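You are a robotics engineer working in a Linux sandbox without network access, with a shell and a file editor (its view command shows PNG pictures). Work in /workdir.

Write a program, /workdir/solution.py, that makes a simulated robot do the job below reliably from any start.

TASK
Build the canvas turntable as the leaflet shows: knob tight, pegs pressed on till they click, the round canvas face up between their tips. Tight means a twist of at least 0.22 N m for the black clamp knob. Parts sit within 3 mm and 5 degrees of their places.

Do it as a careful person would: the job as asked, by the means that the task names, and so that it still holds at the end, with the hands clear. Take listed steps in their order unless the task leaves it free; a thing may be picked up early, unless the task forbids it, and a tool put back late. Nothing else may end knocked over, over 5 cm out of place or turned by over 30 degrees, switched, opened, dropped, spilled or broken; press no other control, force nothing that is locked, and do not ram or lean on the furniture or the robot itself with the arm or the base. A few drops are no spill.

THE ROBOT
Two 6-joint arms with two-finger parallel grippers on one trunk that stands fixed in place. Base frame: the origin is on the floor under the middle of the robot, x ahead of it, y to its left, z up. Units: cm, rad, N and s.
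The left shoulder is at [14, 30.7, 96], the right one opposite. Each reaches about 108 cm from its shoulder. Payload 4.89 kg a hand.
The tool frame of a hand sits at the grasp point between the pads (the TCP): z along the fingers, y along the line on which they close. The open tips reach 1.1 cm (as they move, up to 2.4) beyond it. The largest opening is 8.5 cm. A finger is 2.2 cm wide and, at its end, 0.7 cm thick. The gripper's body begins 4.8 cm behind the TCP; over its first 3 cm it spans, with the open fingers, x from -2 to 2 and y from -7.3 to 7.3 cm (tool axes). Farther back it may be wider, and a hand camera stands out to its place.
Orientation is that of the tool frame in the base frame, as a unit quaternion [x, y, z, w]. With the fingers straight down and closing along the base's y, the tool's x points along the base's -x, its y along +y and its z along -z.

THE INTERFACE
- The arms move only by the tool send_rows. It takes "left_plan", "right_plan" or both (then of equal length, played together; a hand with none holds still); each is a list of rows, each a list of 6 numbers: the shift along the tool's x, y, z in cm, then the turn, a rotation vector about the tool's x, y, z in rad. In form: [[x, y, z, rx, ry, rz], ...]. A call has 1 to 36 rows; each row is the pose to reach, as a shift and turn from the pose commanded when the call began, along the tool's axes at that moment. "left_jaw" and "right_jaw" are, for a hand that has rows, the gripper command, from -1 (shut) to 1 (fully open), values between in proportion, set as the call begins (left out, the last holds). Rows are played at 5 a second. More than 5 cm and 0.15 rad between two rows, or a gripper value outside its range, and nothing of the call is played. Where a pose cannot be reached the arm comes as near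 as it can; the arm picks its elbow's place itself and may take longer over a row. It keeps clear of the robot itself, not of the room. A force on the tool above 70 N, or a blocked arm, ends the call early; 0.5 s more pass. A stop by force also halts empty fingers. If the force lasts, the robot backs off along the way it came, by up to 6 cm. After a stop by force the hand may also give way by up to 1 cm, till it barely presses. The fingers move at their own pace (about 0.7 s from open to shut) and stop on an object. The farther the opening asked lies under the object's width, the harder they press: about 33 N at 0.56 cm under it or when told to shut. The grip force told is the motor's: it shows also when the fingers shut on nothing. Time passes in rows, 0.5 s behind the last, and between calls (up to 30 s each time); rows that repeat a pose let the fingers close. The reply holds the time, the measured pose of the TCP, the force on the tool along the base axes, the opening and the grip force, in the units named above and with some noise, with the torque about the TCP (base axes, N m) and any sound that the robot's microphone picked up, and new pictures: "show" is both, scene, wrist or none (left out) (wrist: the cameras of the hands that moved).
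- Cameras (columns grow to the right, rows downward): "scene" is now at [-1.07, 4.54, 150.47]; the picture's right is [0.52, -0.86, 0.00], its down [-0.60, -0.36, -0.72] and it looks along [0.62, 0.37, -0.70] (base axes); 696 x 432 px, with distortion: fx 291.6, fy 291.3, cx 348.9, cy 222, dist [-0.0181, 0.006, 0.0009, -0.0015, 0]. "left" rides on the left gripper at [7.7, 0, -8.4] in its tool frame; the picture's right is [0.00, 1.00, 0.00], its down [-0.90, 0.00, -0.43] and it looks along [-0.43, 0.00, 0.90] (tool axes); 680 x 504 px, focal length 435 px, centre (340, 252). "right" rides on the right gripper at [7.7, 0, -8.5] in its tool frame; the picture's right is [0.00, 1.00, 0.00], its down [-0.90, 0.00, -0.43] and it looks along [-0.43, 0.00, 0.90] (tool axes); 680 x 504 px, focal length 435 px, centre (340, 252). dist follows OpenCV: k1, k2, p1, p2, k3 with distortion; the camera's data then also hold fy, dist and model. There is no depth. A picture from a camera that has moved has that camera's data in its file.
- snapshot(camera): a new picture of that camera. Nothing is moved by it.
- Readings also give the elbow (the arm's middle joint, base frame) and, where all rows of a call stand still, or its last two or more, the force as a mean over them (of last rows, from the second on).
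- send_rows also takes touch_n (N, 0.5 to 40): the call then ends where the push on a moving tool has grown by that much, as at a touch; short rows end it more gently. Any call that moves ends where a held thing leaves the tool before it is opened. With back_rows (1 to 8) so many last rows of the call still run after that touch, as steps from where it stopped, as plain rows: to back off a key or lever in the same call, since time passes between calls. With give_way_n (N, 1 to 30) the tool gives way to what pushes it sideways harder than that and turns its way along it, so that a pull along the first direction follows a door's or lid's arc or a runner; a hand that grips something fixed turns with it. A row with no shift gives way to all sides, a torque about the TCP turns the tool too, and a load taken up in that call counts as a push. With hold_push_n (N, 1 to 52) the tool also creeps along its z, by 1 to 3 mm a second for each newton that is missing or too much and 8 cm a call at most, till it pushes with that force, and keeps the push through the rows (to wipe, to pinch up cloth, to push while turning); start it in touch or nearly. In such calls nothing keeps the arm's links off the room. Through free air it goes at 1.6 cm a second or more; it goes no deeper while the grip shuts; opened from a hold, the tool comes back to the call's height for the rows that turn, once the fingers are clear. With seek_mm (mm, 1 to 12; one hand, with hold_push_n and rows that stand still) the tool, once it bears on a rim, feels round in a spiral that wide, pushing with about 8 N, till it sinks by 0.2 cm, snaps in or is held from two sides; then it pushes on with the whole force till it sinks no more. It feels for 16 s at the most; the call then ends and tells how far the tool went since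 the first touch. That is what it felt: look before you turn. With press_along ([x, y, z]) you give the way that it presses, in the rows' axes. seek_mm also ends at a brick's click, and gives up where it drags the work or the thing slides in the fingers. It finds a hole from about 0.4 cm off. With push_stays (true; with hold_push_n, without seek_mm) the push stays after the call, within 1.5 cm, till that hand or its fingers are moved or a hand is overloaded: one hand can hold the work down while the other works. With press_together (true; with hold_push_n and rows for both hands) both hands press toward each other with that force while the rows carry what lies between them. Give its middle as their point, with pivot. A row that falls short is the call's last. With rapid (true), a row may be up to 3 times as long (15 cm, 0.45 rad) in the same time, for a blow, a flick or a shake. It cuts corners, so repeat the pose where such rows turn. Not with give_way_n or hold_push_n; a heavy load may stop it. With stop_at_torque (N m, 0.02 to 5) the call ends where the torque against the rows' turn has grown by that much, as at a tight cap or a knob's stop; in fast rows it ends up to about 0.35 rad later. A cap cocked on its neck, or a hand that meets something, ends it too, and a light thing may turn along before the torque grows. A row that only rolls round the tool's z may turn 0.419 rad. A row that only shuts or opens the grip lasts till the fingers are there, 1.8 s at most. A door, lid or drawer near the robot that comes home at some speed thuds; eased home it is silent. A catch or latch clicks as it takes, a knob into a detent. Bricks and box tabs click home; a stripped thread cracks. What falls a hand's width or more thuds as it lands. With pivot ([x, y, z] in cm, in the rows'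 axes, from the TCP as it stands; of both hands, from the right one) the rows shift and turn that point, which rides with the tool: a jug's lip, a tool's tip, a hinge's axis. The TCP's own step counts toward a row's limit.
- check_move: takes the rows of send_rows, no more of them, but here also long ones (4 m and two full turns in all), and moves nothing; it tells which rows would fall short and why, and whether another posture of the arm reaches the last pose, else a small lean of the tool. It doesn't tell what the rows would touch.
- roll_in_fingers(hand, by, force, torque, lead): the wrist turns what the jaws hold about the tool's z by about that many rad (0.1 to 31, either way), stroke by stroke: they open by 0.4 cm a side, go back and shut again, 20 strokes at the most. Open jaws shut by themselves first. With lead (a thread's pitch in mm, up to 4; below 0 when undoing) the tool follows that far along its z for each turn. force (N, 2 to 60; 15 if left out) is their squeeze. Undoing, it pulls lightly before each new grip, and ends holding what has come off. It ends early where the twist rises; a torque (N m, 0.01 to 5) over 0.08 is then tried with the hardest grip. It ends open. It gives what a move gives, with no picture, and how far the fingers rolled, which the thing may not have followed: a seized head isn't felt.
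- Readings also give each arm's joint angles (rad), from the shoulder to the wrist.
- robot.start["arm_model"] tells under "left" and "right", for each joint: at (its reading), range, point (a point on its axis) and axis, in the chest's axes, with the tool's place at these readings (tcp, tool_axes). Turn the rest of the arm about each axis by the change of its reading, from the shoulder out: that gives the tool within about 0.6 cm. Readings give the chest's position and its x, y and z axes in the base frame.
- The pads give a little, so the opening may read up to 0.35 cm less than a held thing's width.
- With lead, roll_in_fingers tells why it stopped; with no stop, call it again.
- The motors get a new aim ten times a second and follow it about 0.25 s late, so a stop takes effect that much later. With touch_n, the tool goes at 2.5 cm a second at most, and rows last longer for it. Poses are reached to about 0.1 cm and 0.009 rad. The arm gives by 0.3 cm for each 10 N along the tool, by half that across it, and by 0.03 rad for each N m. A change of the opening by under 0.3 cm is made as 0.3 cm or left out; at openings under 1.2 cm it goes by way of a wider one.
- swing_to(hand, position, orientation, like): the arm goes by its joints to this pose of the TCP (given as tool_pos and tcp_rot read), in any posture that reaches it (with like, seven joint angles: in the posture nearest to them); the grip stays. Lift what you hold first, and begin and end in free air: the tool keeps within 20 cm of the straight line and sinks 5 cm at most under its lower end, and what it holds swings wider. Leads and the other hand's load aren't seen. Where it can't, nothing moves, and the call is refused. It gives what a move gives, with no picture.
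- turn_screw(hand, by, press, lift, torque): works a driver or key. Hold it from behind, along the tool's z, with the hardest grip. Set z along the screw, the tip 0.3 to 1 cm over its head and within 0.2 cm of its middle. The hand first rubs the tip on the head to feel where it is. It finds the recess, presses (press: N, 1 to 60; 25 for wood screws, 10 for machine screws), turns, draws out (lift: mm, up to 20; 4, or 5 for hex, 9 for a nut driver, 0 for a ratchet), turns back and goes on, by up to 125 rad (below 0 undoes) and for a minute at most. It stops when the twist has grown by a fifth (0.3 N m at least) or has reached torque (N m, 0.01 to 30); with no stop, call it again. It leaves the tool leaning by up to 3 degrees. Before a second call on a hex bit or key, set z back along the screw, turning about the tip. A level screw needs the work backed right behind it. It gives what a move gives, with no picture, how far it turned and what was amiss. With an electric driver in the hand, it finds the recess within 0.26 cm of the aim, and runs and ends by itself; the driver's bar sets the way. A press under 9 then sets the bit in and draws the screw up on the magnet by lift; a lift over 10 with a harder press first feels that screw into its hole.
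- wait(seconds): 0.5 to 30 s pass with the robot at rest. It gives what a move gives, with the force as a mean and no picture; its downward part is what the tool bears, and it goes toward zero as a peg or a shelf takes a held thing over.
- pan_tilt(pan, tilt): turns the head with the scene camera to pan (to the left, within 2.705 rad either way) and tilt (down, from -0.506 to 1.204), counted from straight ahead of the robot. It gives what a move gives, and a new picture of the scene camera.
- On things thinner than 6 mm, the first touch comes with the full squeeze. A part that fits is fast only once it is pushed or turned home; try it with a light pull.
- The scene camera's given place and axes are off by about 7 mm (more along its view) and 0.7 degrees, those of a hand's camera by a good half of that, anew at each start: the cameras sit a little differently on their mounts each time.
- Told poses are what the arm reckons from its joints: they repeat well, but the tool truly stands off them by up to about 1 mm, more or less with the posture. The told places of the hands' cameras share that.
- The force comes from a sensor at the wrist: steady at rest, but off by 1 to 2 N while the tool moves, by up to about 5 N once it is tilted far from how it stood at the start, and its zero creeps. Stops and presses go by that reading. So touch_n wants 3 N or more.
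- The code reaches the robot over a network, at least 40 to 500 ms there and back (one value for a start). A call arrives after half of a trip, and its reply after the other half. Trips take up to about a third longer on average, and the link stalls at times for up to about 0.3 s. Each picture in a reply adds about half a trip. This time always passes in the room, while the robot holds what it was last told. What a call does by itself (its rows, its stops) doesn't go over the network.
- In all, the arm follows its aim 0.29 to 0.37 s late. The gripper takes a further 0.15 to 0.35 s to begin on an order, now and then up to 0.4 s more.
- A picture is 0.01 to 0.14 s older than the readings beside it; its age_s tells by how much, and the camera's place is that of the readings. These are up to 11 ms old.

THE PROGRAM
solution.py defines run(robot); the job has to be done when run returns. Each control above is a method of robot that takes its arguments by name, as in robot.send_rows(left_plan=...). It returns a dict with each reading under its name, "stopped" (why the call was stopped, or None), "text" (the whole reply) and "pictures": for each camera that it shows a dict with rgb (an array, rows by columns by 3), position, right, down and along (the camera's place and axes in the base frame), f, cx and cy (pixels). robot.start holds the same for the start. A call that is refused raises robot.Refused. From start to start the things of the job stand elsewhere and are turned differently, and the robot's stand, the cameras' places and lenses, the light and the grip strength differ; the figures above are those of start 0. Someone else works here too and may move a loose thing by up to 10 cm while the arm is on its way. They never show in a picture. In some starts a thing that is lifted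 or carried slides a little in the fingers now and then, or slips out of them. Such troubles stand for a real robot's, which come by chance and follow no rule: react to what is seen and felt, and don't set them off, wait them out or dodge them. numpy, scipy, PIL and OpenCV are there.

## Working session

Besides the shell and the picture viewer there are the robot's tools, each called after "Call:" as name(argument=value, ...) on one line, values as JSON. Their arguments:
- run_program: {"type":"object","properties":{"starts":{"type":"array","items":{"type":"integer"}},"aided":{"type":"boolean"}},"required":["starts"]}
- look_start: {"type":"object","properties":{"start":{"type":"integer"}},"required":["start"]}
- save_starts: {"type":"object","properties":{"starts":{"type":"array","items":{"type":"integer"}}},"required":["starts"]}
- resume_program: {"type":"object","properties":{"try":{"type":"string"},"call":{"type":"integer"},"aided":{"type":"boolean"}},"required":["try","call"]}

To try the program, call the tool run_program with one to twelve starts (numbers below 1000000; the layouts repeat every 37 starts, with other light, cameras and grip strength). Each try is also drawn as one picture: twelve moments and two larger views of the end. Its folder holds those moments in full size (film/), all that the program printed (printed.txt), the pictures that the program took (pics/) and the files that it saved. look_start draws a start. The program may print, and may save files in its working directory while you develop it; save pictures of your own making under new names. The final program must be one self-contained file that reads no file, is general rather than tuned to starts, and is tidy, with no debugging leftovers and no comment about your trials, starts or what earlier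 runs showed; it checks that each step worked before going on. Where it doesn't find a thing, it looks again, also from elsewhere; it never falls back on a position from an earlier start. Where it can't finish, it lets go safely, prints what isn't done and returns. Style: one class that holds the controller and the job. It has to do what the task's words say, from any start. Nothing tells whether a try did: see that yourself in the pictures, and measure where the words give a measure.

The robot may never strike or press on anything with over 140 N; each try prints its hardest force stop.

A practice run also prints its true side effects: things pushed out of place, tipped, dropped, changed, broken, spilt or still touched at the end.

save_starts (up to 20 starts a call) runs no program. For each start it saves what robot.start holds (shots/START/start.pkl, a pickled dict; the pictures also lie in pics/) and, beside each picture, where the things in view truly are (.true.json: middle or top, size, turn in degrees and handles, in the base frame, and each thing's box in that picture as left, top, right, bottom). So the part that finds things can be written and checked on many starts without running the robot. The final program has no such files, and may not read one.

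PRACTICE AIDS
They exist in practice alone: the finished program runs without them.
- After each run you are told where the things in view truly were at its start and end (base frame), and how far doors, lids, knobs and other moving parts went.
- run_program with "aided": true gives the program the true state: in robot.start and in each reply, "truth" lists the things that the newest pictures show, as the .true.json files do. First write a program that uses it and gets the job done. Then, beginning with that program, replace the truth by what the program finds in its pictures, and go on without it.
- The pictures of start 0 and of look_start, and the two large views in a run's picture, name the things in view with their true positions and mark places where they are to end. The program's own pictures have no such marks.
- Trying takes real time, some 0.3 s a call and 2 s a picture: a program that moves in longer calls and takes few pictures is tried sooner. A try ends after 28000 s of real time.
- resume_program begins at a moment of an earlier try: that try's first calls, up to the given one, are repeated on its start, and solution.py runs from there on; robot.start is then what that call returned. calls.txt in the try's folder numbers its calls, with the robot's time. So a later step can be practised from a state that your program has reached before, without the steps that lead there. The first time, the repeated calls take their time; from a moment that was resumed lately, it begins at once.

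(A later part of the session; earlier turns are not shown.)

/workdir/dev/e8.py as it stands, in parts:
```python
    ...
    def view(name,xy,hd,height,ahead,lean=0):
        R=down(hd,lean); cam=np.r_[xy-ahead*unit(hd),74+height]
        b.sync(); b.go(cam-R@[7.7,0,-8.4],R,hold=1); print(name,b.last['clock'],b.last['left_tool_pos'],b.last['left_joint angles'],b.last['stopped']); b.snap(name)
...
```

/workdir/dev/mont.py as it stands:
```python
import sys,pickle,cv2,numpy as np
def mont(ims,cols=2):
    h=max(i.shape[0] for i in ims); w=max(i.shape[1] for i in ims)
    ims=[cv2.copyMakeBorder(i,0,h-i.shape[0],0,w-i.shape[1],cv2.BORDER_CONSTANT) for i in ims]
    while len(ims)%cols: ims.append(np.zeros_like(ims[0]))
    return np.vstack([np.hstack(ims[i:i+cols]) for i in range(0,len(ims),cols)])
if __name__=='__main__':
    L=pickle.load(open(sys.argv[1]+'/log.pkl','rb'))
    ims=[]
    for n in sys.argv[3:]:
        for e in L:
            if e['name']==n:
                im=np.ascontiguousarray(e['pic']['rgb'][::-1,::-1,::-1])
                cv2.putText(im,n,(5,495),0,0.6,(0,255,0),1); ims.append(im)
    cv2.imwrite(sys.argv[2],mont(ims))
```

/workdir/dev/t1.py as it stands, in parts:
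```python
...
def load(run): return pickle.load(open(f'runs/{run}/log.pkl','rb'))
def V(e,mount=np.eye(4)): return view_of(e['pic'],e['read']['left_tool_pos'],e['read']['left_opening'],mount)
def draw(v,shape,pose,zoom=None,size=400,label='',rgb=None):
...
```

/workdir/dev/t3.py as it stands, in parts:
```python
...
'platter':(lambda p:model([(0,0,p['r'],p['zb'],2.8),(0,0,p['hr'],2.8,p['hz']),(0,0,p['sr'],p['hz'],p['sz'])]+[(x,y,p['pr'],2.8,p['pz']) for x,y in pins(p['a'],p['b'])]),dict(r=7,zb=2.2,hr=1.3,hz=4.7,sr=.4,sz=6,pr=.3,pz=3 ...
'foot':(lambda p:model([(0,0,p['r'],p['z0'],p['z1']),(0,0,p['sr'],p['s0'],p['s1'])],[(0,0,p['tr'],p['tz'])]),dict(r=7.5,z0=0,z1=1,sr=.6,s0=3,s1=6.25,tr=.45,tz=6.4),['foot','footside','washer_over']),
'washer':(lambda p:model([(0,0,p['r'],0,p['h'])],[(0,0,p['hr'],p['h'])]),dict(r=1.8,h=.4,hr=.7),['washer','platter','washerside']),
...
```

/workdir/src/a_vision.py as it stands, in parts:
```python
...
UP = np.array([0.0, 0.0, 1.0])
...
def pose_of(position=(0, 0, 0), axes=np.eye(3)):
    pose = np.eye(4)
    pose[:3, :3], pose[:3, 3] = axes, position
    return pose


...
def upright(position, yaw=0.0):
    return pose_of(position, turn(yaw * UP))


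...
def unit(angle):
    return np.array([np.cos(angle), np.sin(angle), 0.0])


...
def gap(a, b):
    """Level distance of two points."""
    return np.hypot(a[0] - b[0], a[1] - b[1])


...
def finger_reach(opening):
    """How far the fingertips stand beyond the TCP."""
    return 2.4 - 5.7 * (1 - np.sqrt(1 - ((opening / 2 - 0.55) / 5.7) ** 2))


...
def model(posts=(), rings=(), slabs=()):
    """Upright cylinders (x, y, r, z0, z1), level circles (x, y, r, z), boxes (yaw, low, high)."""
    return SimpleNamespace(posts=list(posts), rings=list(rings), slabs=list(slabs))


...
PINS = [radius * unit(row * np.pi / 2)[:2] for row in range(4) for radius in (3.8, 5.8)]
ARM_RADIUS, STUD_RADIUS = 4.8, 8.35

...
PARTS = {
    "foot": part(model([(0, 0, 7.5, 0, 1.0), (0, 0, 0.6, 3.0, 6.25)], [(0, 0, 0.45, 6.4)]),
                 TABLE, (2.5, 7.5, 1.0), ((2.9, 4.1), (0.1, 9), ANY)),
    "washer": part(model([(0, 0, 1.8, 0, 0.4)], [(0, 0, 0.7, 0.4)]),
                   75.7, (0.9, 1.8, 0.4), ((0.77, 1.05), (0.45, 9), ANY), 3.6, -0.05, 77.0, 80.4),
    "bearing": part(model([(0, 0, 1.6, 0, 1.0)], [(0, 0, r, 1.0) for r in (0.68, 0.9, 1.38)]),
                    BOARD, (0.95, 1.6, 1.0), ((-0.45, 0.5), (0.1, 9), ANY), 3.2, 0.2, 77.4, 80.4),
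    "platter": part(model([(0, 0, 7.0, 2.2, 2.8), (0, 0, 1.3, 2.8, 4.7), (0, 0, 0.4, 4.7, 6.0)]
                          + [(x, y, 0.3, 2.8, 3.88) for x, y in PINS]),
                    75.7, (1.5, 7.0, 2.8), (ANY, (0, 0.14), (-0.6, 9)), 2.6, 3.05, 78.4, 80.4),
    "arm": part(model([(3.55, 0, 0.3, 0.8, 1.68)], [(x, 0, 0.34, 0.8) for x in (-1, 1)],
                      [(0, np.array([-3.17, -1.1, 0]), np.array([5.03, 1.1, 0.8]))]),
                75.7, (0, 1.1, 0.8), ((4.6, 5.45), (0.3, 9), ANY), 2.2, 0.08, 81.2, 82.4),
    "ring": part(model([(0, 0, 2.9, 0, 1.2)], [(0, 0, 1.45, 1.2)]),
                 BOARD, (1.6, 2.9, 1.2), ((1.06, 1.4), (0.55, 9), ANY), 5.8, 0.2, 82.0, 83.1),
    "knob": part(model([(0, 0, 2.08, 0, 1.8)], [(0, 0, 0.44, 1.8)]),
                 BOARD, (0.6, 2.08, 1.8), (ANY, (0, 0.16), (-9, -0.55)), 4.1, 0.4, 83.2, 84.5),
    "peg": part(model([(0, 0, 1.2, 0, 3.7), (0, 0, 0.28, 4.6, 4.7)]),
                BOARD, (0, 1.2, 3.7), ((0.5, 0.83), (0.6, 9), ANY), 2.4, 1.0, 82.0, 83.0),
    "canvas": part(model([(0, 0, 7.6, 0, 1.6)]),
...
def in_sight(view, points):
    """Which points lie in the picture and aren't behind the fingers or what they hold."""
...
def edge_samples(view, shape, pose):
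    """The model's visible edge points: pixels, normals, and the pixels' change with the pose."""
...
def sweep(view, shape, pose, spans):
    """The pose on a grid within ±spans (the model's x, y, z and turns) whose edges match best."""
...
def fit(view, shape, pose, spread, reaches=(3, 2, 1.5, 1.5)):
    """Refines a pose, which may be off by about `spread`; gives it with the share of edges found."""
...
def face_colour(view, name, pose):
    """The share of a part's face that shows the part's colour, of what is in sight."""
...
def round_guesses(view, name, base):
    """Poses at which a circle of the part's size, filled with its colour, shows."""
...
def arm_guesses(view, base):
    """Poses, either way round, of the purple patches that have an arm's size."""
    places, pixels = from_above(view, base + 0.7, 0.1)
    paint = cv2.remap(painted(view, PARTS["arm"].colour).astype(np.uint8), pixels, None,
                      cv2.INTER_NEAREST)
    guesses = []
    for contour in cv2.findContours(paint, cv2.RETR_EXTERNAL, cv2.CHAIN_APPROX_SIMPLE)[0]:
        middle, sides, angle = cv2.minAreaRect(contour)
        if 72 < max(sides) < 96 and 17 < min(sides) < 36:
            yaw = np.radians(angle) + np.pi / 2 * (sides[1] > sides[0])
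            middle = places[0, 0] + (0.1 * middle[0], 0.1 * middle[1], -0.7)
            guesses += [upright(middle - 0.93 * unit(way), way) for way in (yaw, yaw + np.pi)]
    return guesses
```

View /workdir/v.png

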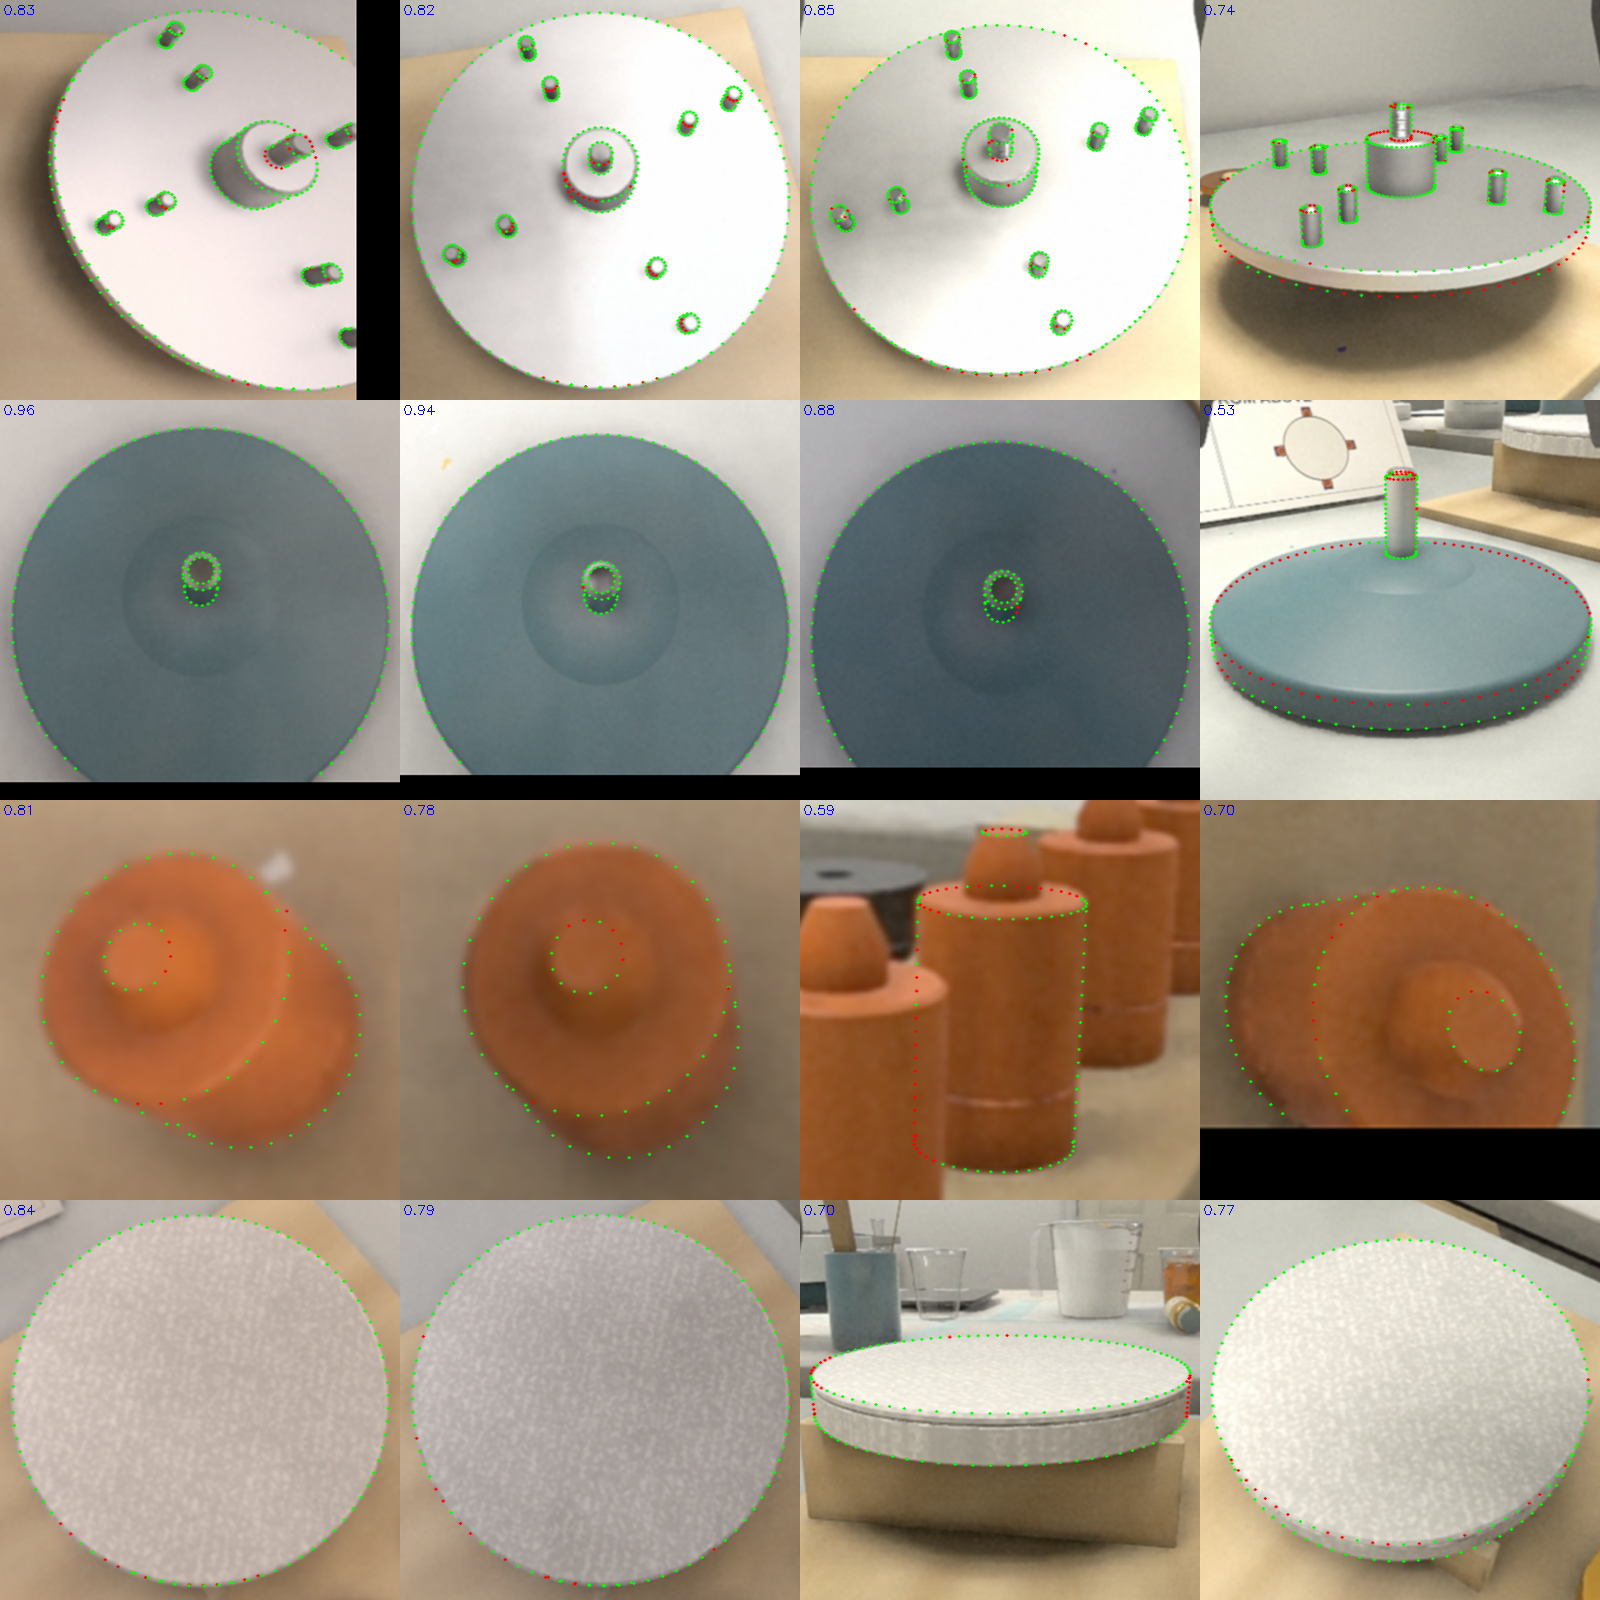

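```bash
cd /workdir; cat > dev/t4.py <<'E'
from t1 import *
M=pickle.load(open('dev/mounts.pkl','rb'))
sh=model([(3.56,0,.3,.8,1.7)],[(x,0,.33,.8) for x in (-1,1)],[(0,np.array([-3.14,-1.1,0]),np.array([5.06,1.1,.8]))])
ims=[]; D=[]
for run in sorted(M)[1:]:
    for e in load(run):
        if e['name'] in('c2','c3'):
            v=V(e,M[run])
            for x in [x for x in e['truth'] if x['name'].endswith(' arm')]:
                y=np.radians(x['yaw']); c=np.r_[x['centre'][:2],75.7]-.95*unit(y)
                q,s=fit(v,sh,sweep(v,sh,upright(c,y),[.4,.4,0,0,0,0]),[1,1,1e-4,1e-4,1e-4,.1])
                d=[]
                for hx in(-1,1):
                    h=model(rings=[(hx,0,.33,.8),(hx,0,.331,.8)]); q2,s2=fit(v,h,q,[1,1,1e-4,1e-4,1e-4,1e-4]); d+=list((np.linalg.inv(q)@q2)[:2,3])
                D.append(d)
                if len(ims)<4 and run[-2:]=='68': ims.append(draw(v,sh,q,size=400))
print(np.median(D,0),np.std(D,0))
cv2.imwrite('v.png',np.vstack([mont(ims,4)]+[cv2.imread(f'/tmp/{n}.png') for n in 'washer bearing knob'.split()]))
E
python3 dev/t4.py; sed -i "s/dict(r=7.5,z0=0,z1=1,sr=.6,s0=3,s1=6.25,tr=.45,tz=6.4)/dict(z0=0,z1=1.25,sr=.6,s0=3,s1=6.25,tr=.45,tz=6.4)/; s/model(\[(0,0,p\['r'\],p\['z0'\],p\['z1'\])/model([(0,0,7.5,p['z0'],p['z1'])/" dev/t3.py; python3 dev/t3.py foot
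```

```text
[0.048 0.001 0.052 0.002] [0.016 0.008 0.012 0.008]
foot 9 [0.6  0.93] 0.816
   {'z0': -0.075, 'z1': 1.205, 'sr': 0.6, 's0': 3.015, 's1': 6.265, 'tr': 0.435, 'tz': 6.4} 0.865
```

View /workdir/v.png

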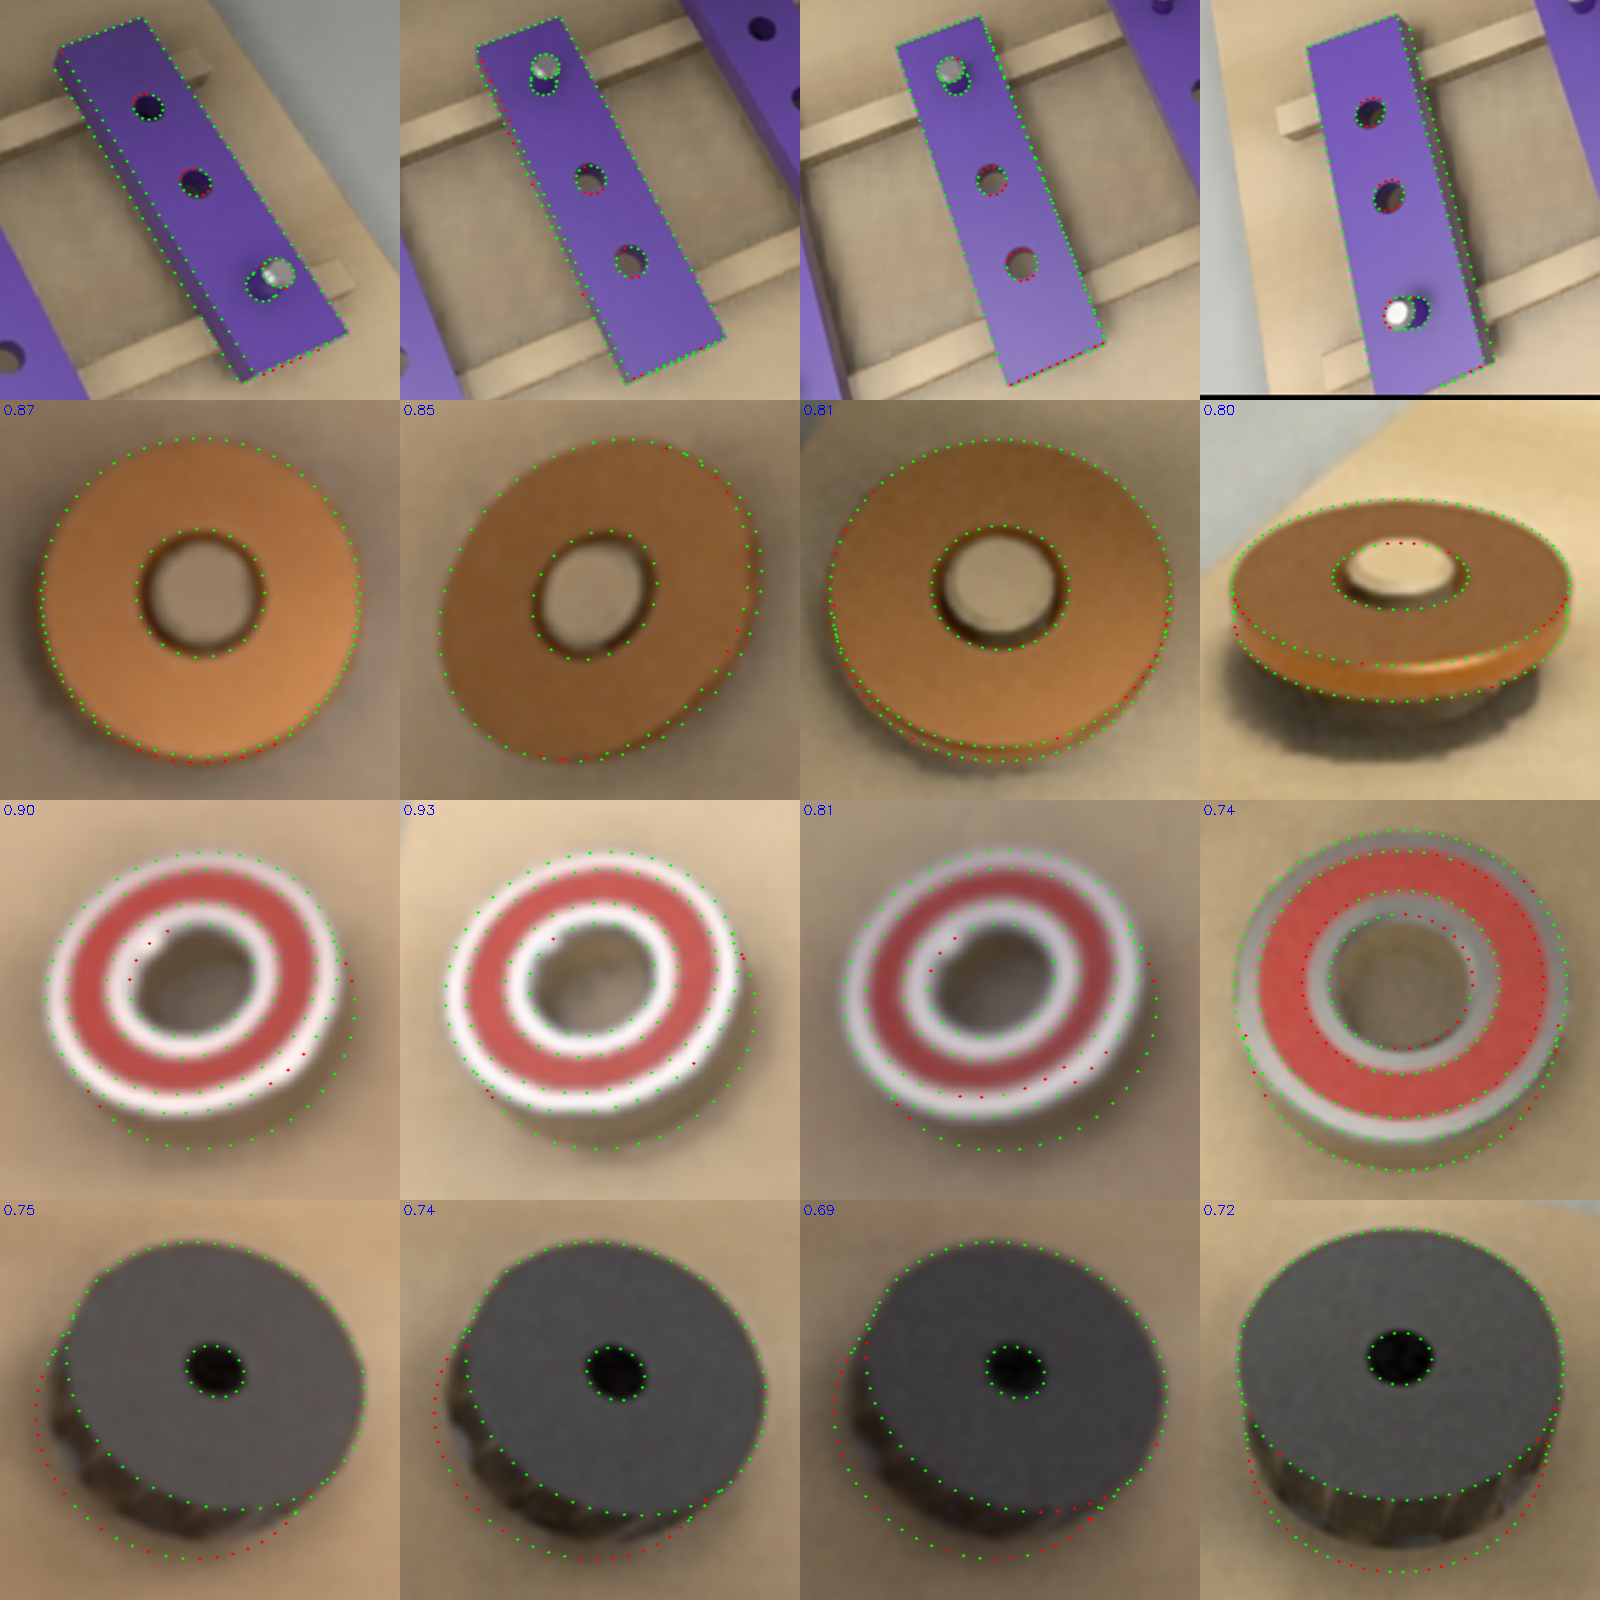

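```bash
cd /workdir; sed -i "s/^'knob':.*/'knob':(lambda p:model([(0,0,p['r'],p['z0'],1.8)],[(0,0,p['hr'],1.8)]),dict(r=2.08,z0=.5,hr=.42),['small','knob','pegside']),/" dev/t3.py; python3 dev/t3.py knob
python3 - <<'E'
import re
s=open('src/a_vision.py').read()
s=s.replace("(0, 0, 7.5, 0, 1.0), (0, 0, 0.6, 3.0, 6.25)], [(0, 0, 0.45, 6.4)]","(0, 0, 7.5, 0, 1.2), (0, 0, 0.6, 3.0, 6.25)], [(0, 0, 0.44, 6.4)]").replace("TABLE, (2.5, 7.5, 1.0)","TABLE, (2.5, 7.5, 1.2)")
s=s.replace("(0, 0, 1.8, 0, 0.4)], [(0, 0, 0.7, 0.4)]","(0, 0, 1.78, 0, 0.4)], [(0, 0, 0.7, 0.4)]")
s=s.replace("(0, 0, 1.6, 0, 1.0)], [(0, 0, r, 1.0) for r in (0.68, 0.9, 1.38)]","(0, 0, 1.58, 0, 1.0)], [(0, 0, r, 1.0) for r in (0.68, 0.91, 1.37)]")
s=s.replace("(0, 0, 7.0, 2.2, 2.8), (0, 0, 1.3, 2.8, 4.7), (0, 0, 0.4, 4.7, 6.0)","(0, 0, 6.98, 2.2, 2.8), (0, 0, 1.3, 2.8, 4.68), (0, 0, 0.39, 4.7, 5.95)").replace("(x, y, 0.3, 2.8, 3.88)","(x, y, 0.29, 2.8, 3.88)")
s=s.replace("(3.55, 0, 0.3, 0.8, 1.68)], [(x, 0, 0.34, 0.8)","(3.5, 0, 0.3, 0.8, 1.7)], [(x, 0, 0.33, 0.8)").replace("-3.17, -1.1","-3.2, -1.1").replace("5.03, 1.1","5.0, 1.1").replace("4.8, 8.35","4.8, 8.3").replace("0.93 * unit(way)","0.9 * unit(way)")
s=s.replace("(0, 0, 2.9, 0, 1.2)], [(0, 0, 1.45, 1.2)]","(0, 0, 2.89, 0, 1.2)], [(0, 0, 1.36, 1.2)]")
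s=s.replace("(0, 0, 2.08, 0, 1.8)], [(0, 0, 0.44, 1.8)]","(0, 0, 2.07, 0.55, 1.8)], [(0, 0, 0.41, 1.8)]")
s=s.replace("model([(0, 0, 1.2, 0, 3.7), (0, 0, 0.28, 4.6, 4.7)])","model([(0, 0, 1.2, 0, 3.7)], [(0, 0, 0.3, 4.7)])")
s+='''

def detect(view, name, base, least=0.45):
    """The level parts of this kind at about this height, best first, each with its support."""
    shape, found = PARTS[name].shape, []
    for guess in arm_guesses(view, base) if name == "arm" else round_guesses(view, name, base):
        slack, twist = max(0.35, PARTS[name].face[1] / 12), 0.0
        if name == "platter":
            guess = sweep(view, shape, guess, [slack, slack, 0, 0, 0, 0])
            guess, slack, twist = best_turn(view, shape, guess), 0.2, 0.04
        elif name == "arm":
            slack, twist = 0.5, 0.03
        pose = sweep(view, shape, guess, [slack, slack, 0, 0, 0, twist])
        pose, support = fit(view, shape, pose, [1, 1, 0.2, 0, 0, twist])
        if support > least and (name == "arm" or face_colour(view, name, pose) > 0.4):
            found.append((support, pose))
    distinct = []
    for support, pose in sorted(found, key=lambda entry: -entry[0]):
        if all(gap(pose[:3, 3], other[:3, 3]) > 2.1 for _, other in distinct):
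            distinct.append((support, pose))
    return distinct


def match(view, shape, pose):
    """How well the picture's edges follow the model's, from -1 to 1."""
    pixels, normals, _ = edge_samples(view, shape, pose)
    if len(pixels) < 15:
        return -1.0
    columns, rows = pixels.round().astype(int).T
    return np.mean(((normals[:, 0] - 1j * normals[:, 1]) ** 2 * view.edges[rows, columns]).real)


def best_turn(view, shape, pose, period=np.pi / 2):
    """The pose turned about its own axis to where the model matches best."""
    turned = [pose @ upright((0, 0, 0), yaw) for yaw in np.arange(0, period, 0.04)]
    return max(turned, key=lambda trial: match(view, shape, trial))
'''
open('src/a_vision.py','w').write(s)
E
cat > dev/t5.py <<'E'
from t1 import *
import collections
M=pickle.load(open('dev/mounts.pkl','rb'))
R=collections.defaultdict(list); TT=collections.defaultdict(list)
for run in sorted(M)[1:]:
    L=load(run); T={}
    for e in L:
        for x in e['truth']: T[(x['name'].split()[-1],tuple(x['centre']))]=x
    for e in L:
        if e['name'] in('c1','c2','c4','c5'): continue
        far=e['name'][0]=='s' and len(e['name'])==2
        v=V(e,np.eye(4) if far else M[run])
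        for n,P in PARTS.items():
            t=time.time(); D=detect(v,n,P.rest,.3); TT[n].append(time.time()-t)
            tr=[np.r_[x['centre'][:2],P.rest]-(.9*unit(np.radians(x['yaw'])) if n=='arm' else 0) for (k,_),x in T.items() if k==n]
            for s,p in D:
                d=min(gap(p[:3,3],c) for c in tr)
                if d>1.2: print('FALSE',run,e['name'],n,round(s,2),p[:3,3],round(face_colour(v,n,p),2))
                else: R[n,far].append((s,d,p[2,3]-P.rest,face_colour(v,n,p)))
            for c in tr:
                rr=P.face[1] if n!='arm' else 4.5
                ring=np.array([c+rr*unit(a)+P.face[2]*UP for a in np.arange(0,6.28,.3)])
                if in_sight(v,ring).mean()>.9 and all(gap(p[:3,3],c)>1.2 for s,p in D): print('MISS',run,e['name'],n,c)
for k in sorted(R): a=np.array(R[k]); print(k,len(a),'sup',a[:,0].min().round(2),np.median(a[:,0]).round(2),'d',a[:,1].max().round(2),'dz',np.percentile(a[:,2],[0,50,100]),'col',a[:,3].min().round(2),'t',np.mean(TT[k[0]]).round(2))
E
python3 dev/t5.py
```

```text
knob 10 [0.6  0.77] 0.643
   {'r': 2.05, 'z0': 0.56, 'hr': 0.405} 0.806
FALSE 012_start38 s0 platter 0.38 [77.567 77.159 75.69 ] 0.94
FALSE 012_start38 s0 platter 0.31 [87.045 66.652 75.683] 0.71
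FALSE 012_start38 s0 canvas 0.31 [53.996 72.75  78.828] 1.0
FALSE 012_start38 s1 knob 0.46 [95.258 68.324 74.885] 0.81
FALSE 012_start38 s1 knob 0.39 [116.295  29.297  74.898] 0.59
FALSE 012_start38 s1 peg 0.37 [78.081 17.358 74.897] 0.85
FALSE 012_start38 s1 peg 0.36 [109.208  56.082  74.905] 0.62
FALSE 012_start38 s1 canvas 0.37 [97.376 69.913 78.89 ] 0.95
FALSE 012_start38 s1 canvas 0.34 [92.207 65.979 78.903] 0.6
FALSE 012_start42 s0 platter 0.3 [79.854 88.944 75.688] 0.84
FALSE 012_start42 s0 ring 0.41 [88.838 78.552 74.888] 0.44
FALSE 012_start42 s0 canvas 0.31 [83.772 66.818 78.869] 0.86
FALSE 012_start42 s0 canvas 0.3 [52.344 72.233 78.943] 1.0
FALSE 012_start42 s1 canvas 0.34 [91.11  59.644 78.901] 0.97
FALSE 012_start42 s2 platter 0.31 [82.658 86.309 75.693] 0.74
FALSE 012_start42 s2 canvas 0.33 [73.867 80.323 78.892] 0.97
FALSE 012_start42 s2 canvas 0.32 [50.723 72.045 78.969] 1.0
MISS 012_start42 c3 washer [41.5 81.5 75.7]
FALSE 012_start47 s1 platter 0.42 [78.666 71.36  75.688] 0.75
FALSE 012_start47 s1 platter 0.33 [86.983 35.154 75.696] 1.0
FALSE 012_start47 s1 knob 0.54 [96.462 68.867 74.906] 0.89
FALSE 012_start47 s2 platter 0.32 [77.3   74.257 75.663] 0.97
FALSE 012_start47 s2 canvas 0.33 [76.42  75.195 78.806] 0.94
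FALSE 012_start47 s2 canvas 0.3 [52.106 72.477 78.921] 1.0
MISS 012_start47 c3 washer [41.5 81.5 75.7]
FALSE 012_start51 s0 washer 0.32 [67.833 29.571 75.687] 0.57
FALSE 012_start51 s0 canvas 0.31 [53.086 71.069 78.838] 1.0
FALSE 012_start51 s2 canvas 0.33 [76.072 74.888 78.922] 0.98
FALSE 012_start51 s2 canvas 0.31 [53.154 71.389 78.888] 0.97
MISS 012_start51 c3 washer [43.5 80.3 75.7]
FALSE 012_start51 foot washer 0.31 [68.972 29.495 75.681] 0.59
MISS 012_start51 small peg [71.9 24.9 74.9]
FALSE 012_start58 s0 washer 0.37 [79.277 16.269 75.684] 0.56
FALSE 012_start58 s0 washer 0.31 [74.992 19.566 75.691] 0.44
FALSE 012_start58 s0 platter 0.32 [89.418 35.282 75.667] 0.98
FALSE 012_start58 s0 knob 0.58 [85.93  81.266 74.92 ] 0.89
FALSE 012_start58 s0 canvas 0.37 [84.29  64.934 78.859] 1.0
FALSE 012_start58 s1 platter 0.43 [75.232 77.244 75.721] 0.72
FALSE 012_start58 s1 platter 0.33 [90.678 71.34  75.682] 0.86
FALSE 012_start58 s1 platter 0.33 [89.213 34.758 75.694] 1.0
FALSE 012_start58 s2 platter 0.31 [72.605 79.335 75.625] 0.87
FALSE 012_start58 s2 ring 0.43 [82.6   81.192 74.878] 0.53
FALSE 012_start58 s2 canvas 0.3 [50.369 72.418 78.897] 1.0
FALSE 012_start58 s2 canvas 0.3 [71.761 89.179 78.913] 0.71
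FALSE 012_start58 s2 canvas 0.3 [65.873 87.522 78.864] 0.95
MISS 012_start58 c3 washer [41.5 81.5 75.7]
FALSE 012_start58 platter canvas 0.34 [65.876 83.429 79.059] 0.97
FALSE 012_start63 s0 platter 0.3 [76.143 75.748 75.763] 0.79
FALSE 012_start63 s0 knob 0.36 [102.21  105.893  74.895] 1.0
FALSE 012_start63 s1 platter 0.43 [79.791 68.699 75.713] 0.81
FALSE 012_start63 s1 platter 0.33 [87.403 33.297 75.772] 1.0
FALSE 012_start63 s2 platter 0.32 [73.445 75.052 75.653] 0.89
FALSE 012_start63 s2 ring 0.41 [83.302 77.642 74.903] 0.41
FALSE 012_start63 s2 canvas 0.39 [76.618 72.489 78.839] 0.81
FALSE 012_start63 c0 canvas 0.33 [49.511 72.226 78.892] 0.98
MISS 012_start63 c3 washer [41.1 82.1 75.7]
FALSE 012_start63 foot washer 0.33 [80.484 33.128 75.702] 0.54
FALSE 012_start63 foot platter 0.32 [83.996 33.676 75.659] 0.74
FALSE 012_start68 s0 platter 0.39 [89.967 34.316 75.641] 1.0
FALSE 012_start68 s0 arm 0.41 [86.032 82.052 75.697] 0.89
FALSE 012_start68 s0 peg 0.39 [74.854 21.614 74.904] 0.52
FALSE 012_start68 s0 peg 0.36 [78.046 17.61  74.9  ] 0.57
MISS 012_start68 s0 peg [75.4 19.2 74.9]
FALSE 012_start68 s0 canvas 0.4 [82.798 68.998 78.823] 0.83
FALSE 012_start68 s0 canvas 0.39 [91.928 57.342 78.95 ] 0.98
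FALSE 012_start68 s1 platter 0.42 [89.287 35.151 75.573] 1.0
FALSE 012_start68 s1 platter 0.33 [99.954 64.483 75.701] 0.78
FALSE 012_start68 s1 canvas 0.46 [99.715 63.247 78.908] 0.89
FALSE 012_start68 s1 canvas 0.41 [93.534 56.477 78.925] 0.97
FALSE 012_start68 s2 platter 0.33 [84.522 85.538 75.637] 0.8
FALSE 012_start68 s2 arm 0.74 [45.608 59.741 75.708] 1.0
FALSE 012_start68 s2 ring 0.6 [92.74  74.33  74.887] 0.43
FALSE 012_start68 s2 canvas 0.34 [76.666 78.348 78.904] 0.97
FALSE 012_start68 s2 canvas 0.33 [80.178 71.272 78.911] 0.78
FALSE 012_start68 s2 canvas 0.32 [52.88  72.295 78.919] 1.0
MISS 012_start68 c3 washer [42.8 81.2 75.7]
FALSE 012_start68 foot washer 0.4 [82.919 33.521 75.725] 0.62
FALSE 012_start68 foot canvas 0.31 [82.778 63.724 78.888] 0.96
FALSE 012_start68 small platter 0.35 [90.085 34.969 75.662] 1.0
FALSE 012_start68 canvas platter 0.39 [88.9   33.779 75.659] 1.0
FALSE 012_start68 canvas canvas 0.32 [92.597 55.376 78.843] 0.96
FALSE 012_start72 s0 ring 0.32 [86.836 78.023 74.893] 0.44
FALSE 012_start72 s0 knob 0.41 [92.854 33.546 74.907] 1.0
FALSE 012_start72 s0 knob 0.32 [99.178 23.384 74.893] 0.84
FALSE 012_start72 s0 peg 0.32 [78.189 16.992 74.892] 0.84
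FALSE 012_start72 s2 knob 0.38 [80.847 61.389 74.905] 1.0
('arm', False) 64 sup 0.66 0.82 d 0.3 dz [-0.144  0.002  0.116] col 1.0 t 0.05
('arm', True) 26 sup 0.72 0.86 d 0.84 dz [-0.17  -0.032  0.084] col 1.0 t 0.05
('bearing', False) 13 sup 0.72 0.86 d 0.35 dz [-0.1   -0.054  0.034] col 1.0 t 0.04
('bearing', True) 13 sup 0.59 0.81 d 0.86 dz [-0.11  -0.023  0.017] col 0.9 t 0.04
('canvas', False) 16 sup 0.67 0.74 d 0.26 dz [-0.06  -0.004  0.057] col 1.0 t 0.04
('canvas', True) 11 sup 0.78 0.84 d 0.83 dz [-0.863 -0.132  0.204] col 0.9 t 0.04
('foot', False) 13 sup 0.38 0.93 d 1.14 dz [-0.062 -0.001  0.053] col 1.0 t 0.02
('foot', True) 23 sup 0.53 0.83 d 1.04 dz [-0.752 -0.243  0.309] col 0.97 t 0.02
('knob', False) 16 sup 0.81 0.88 d 0.36 dz [-0.286 -0.18  -0.127] col 1.0 t 0.06
('knob', True) 11 sup 0.65 0.86 d 0.86 dz [-0.144 -0.092 -0.058] col 1.0 t 0.06
('peg', False) 31 sup 0.68 0.79 d 0.33 dz [-0.196 -0.085  0.001] col 0.52 t 0.05
('peg', True) 38 sup 0.67 0.82 d 0.89 dz [-0.07  -0.04  -0.011] col 0.41 t 0.05
('platter', False) 21 sup 0.67 0.82 d 0.28 dz [-0.057  0.014  0.109] col 1.0 t 0.6
('platter', True) 13 sup 0.76 0.83 d 0.79 dz [-0.758 -0.09   0.349] col 1.0 t 0.6
('ring', False) 9 sup 0.82 0.85 d 0.36 dz [-0.095 -0.024  0.   ] col 1.0 t 0.03
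('ring', True) 11 sup 0.71 0.88 d 0.87 dz [-0.226 -0.13   0.05 ] col 1.0 t 0.03
('washer', False) 24 sup 0.66 0.84 d 0.24 dz [-0.14  -0.054  0.12 ] col 1.0 t 0.03
('washer', True) 12 sup 0.61 0.8 d 0.78 dz [-0.025  0.029  0.089] col 1.0 t 0.03
```

```bash
cd /workdir; sed -i 's/((0.5, 0.83), (0.6, 9), ANY)/((0.45, 0.88), (0.55, 9), ANY)/; s/(0, 0, 2.07, 0.55, 1.8)/(0, 0, 2.05, 0.56, 1.8)/' src/a_vision.py; cat > dev/t6.py <<'E'
from t1 import *
M=pickle.load(open('dev/mounts.pkl','rb')); ims=[]
rng=np.random.default_rng(0)
for run in ('007_start0','009_start0','006_start0'):
  for e in load(run):
    n,_,st=e['name'].partition('_'); k=n.rstrip('0123')
    if st not in('held','over','at','in','pushed') or k not in PARTS or n in('arm2','arm3','peg2','peg3') or (run[2]=='6' and k!='washer'): continue
    P=PARTS[k]; v=V(e,M['0']); flip=np.diag([-1.,1,-1]) if n!='arm1' else np.diag([1.,-1,-1])
    grip={'bearing':.15}.get(k,P.grip)
    g=pose_of([0,0,finger_reach(P.width)+grip],flip)
    out=[]
    for tilt in (0,):
        p=sweep(v,P.shape,v.tool@g,[.5,.15,.4,0,0,0]); p,s=fit(v,P.shape,p,[.5,.2,.5,.01,.1,.02*(k=='arm')+.1*(k=='platter')])
    if k=='platter':
        p=best_turn(v,P.shape,p); p=sweep(v,P.shape,p,[.2,.1,.2,0,0,.04]); p,s=fit(v,P.shape,p,[.5,.2,.5,.01,.1,.1])
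    h=np.linalg.inv(v.tool)@p; zz=v.tool[:3,:3].T@p[:3,2]
    print(run[:3],e['name'].ljust(15),round(s,2),h[:3,3]-g[:3,3],np.degrees(zz[:2]).round(1))
    if st=='over' and run[2]=='7' or e['name'] in('peg0_held','peg0_in','peg1_in','washer_pushed','knob_held'): ims.append(draw(v,P.shape,p,label=f"{e['name']} {s:.2f}"))
cv2.imwrite('v.png',mont(ims[:12],4))
E
python3 dev/t6.py
```

```text
007 washer_held     0.8 [ 0.092 -0.038 -0.052] [-1.   0.1]
007 washer_over     0.73 [ 0.013 -0.071  0.016] [-0.5  0.2]
007 washer_pushed   0.3 [-0.485 -0.001 -0.16 ] [-0.4  0.1]
007 bearing_held    0.78 [ 0.074 -0.119 -0.04 ] [-0.  0.]
007 bearing_over    0.81 [ 0.082 -0.081  0.14 ] [0.1 0. ]
007 bearing_pushed  0.71 [ 0.11  -0.061  0.08 ] [-1.   0.1]
007 platter_held    0.75 [ 0.138 -0.11  -0.043] [-0.1  0.3]
007 platter_over    0.74 [ 0.081 -0.065 -0.031] [-0.1  0.1]
007 platter_pushed  0.72 [ 0.157 -0.079 -0.034] [-0.2  0.1]
007 arm0_held       0.83 [ 0.154  0.023 -0.086] [0.3 0.2]
007 arm0_over       0.83 [-0.027 -0.126 -0.059] [0.4 0.1]
007 arm0_pushed     0.6 [-0.123 -0.107 -0.08 ] [-0.7  0.3]
007 arm1_held       0.85 [ 0.212 -0.006 -0.057] [-0.1  0.1]
007 arm1_over       0.88 [-0.063  0.056 -0.074] [-0.1  0.1]
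007 arm1_pushed     0.84 [-0.063  0.06  -0.034] [0.2 0.1]
007 ring_held       0.68 [ 0.194 -0.03   0.044] [ 0.9 -0.1]
007 ring_over       0.74 [ 0.181 -0.078  0.106] [ 1.  -0.2]
007 ring_pushed     0.7 [ 0.124 -0.099  0.052] [1.1 0.1]
007 knob_held       0.75 [ 0.136 -0.019 -0.049] [ 0. -0.]
007 knob_over       0.77 [ 0.127 -0.069 -0.018] [-0.1  0.2]
007 knob_pushed     0.76 [ 0.104 -0.091 -0.042] [-0.3  0.2]
009 peg0_held       0.76 [ 0.15  -0.006  0.053] [0.1 0.4]
009 peg0_in         0.68 [ 0.138 -0.079 -0.018] [0.1 0.2]
009 peg0_pushed     0.73 [ 0.147 -0.061  0.002] [-1.1 -0.3]
009 peg1_held       0.77 [ 0.101 -0.033  0.084] [0.5 0.1]
009 peg1_in         0.74 [ 0.112 -0.079 -0.007] [ 0.1 -0.1]
009 peg1_pushed     0.76 [ 0.108 -0.077  0.061] [-1.9  0.5]
006 washer_held     0.77 [ 0.17  -0.005  0.1  ] [-1.1  0.1]
006 washer_over     0.72 [ 0.127 -0.035  0.122] [-0.8  0.2]
006 washer_at       0.72 [ 0.144 -0.07   0.085] [-1.1 -0. ]
006 washer_in       0.66 [ 0.039 -0.081  0.224] [0.8 0. ]
006 washer_pushed   0.64 [-0.052 -0.072  0.362] [ 3.6 -0. ]
```

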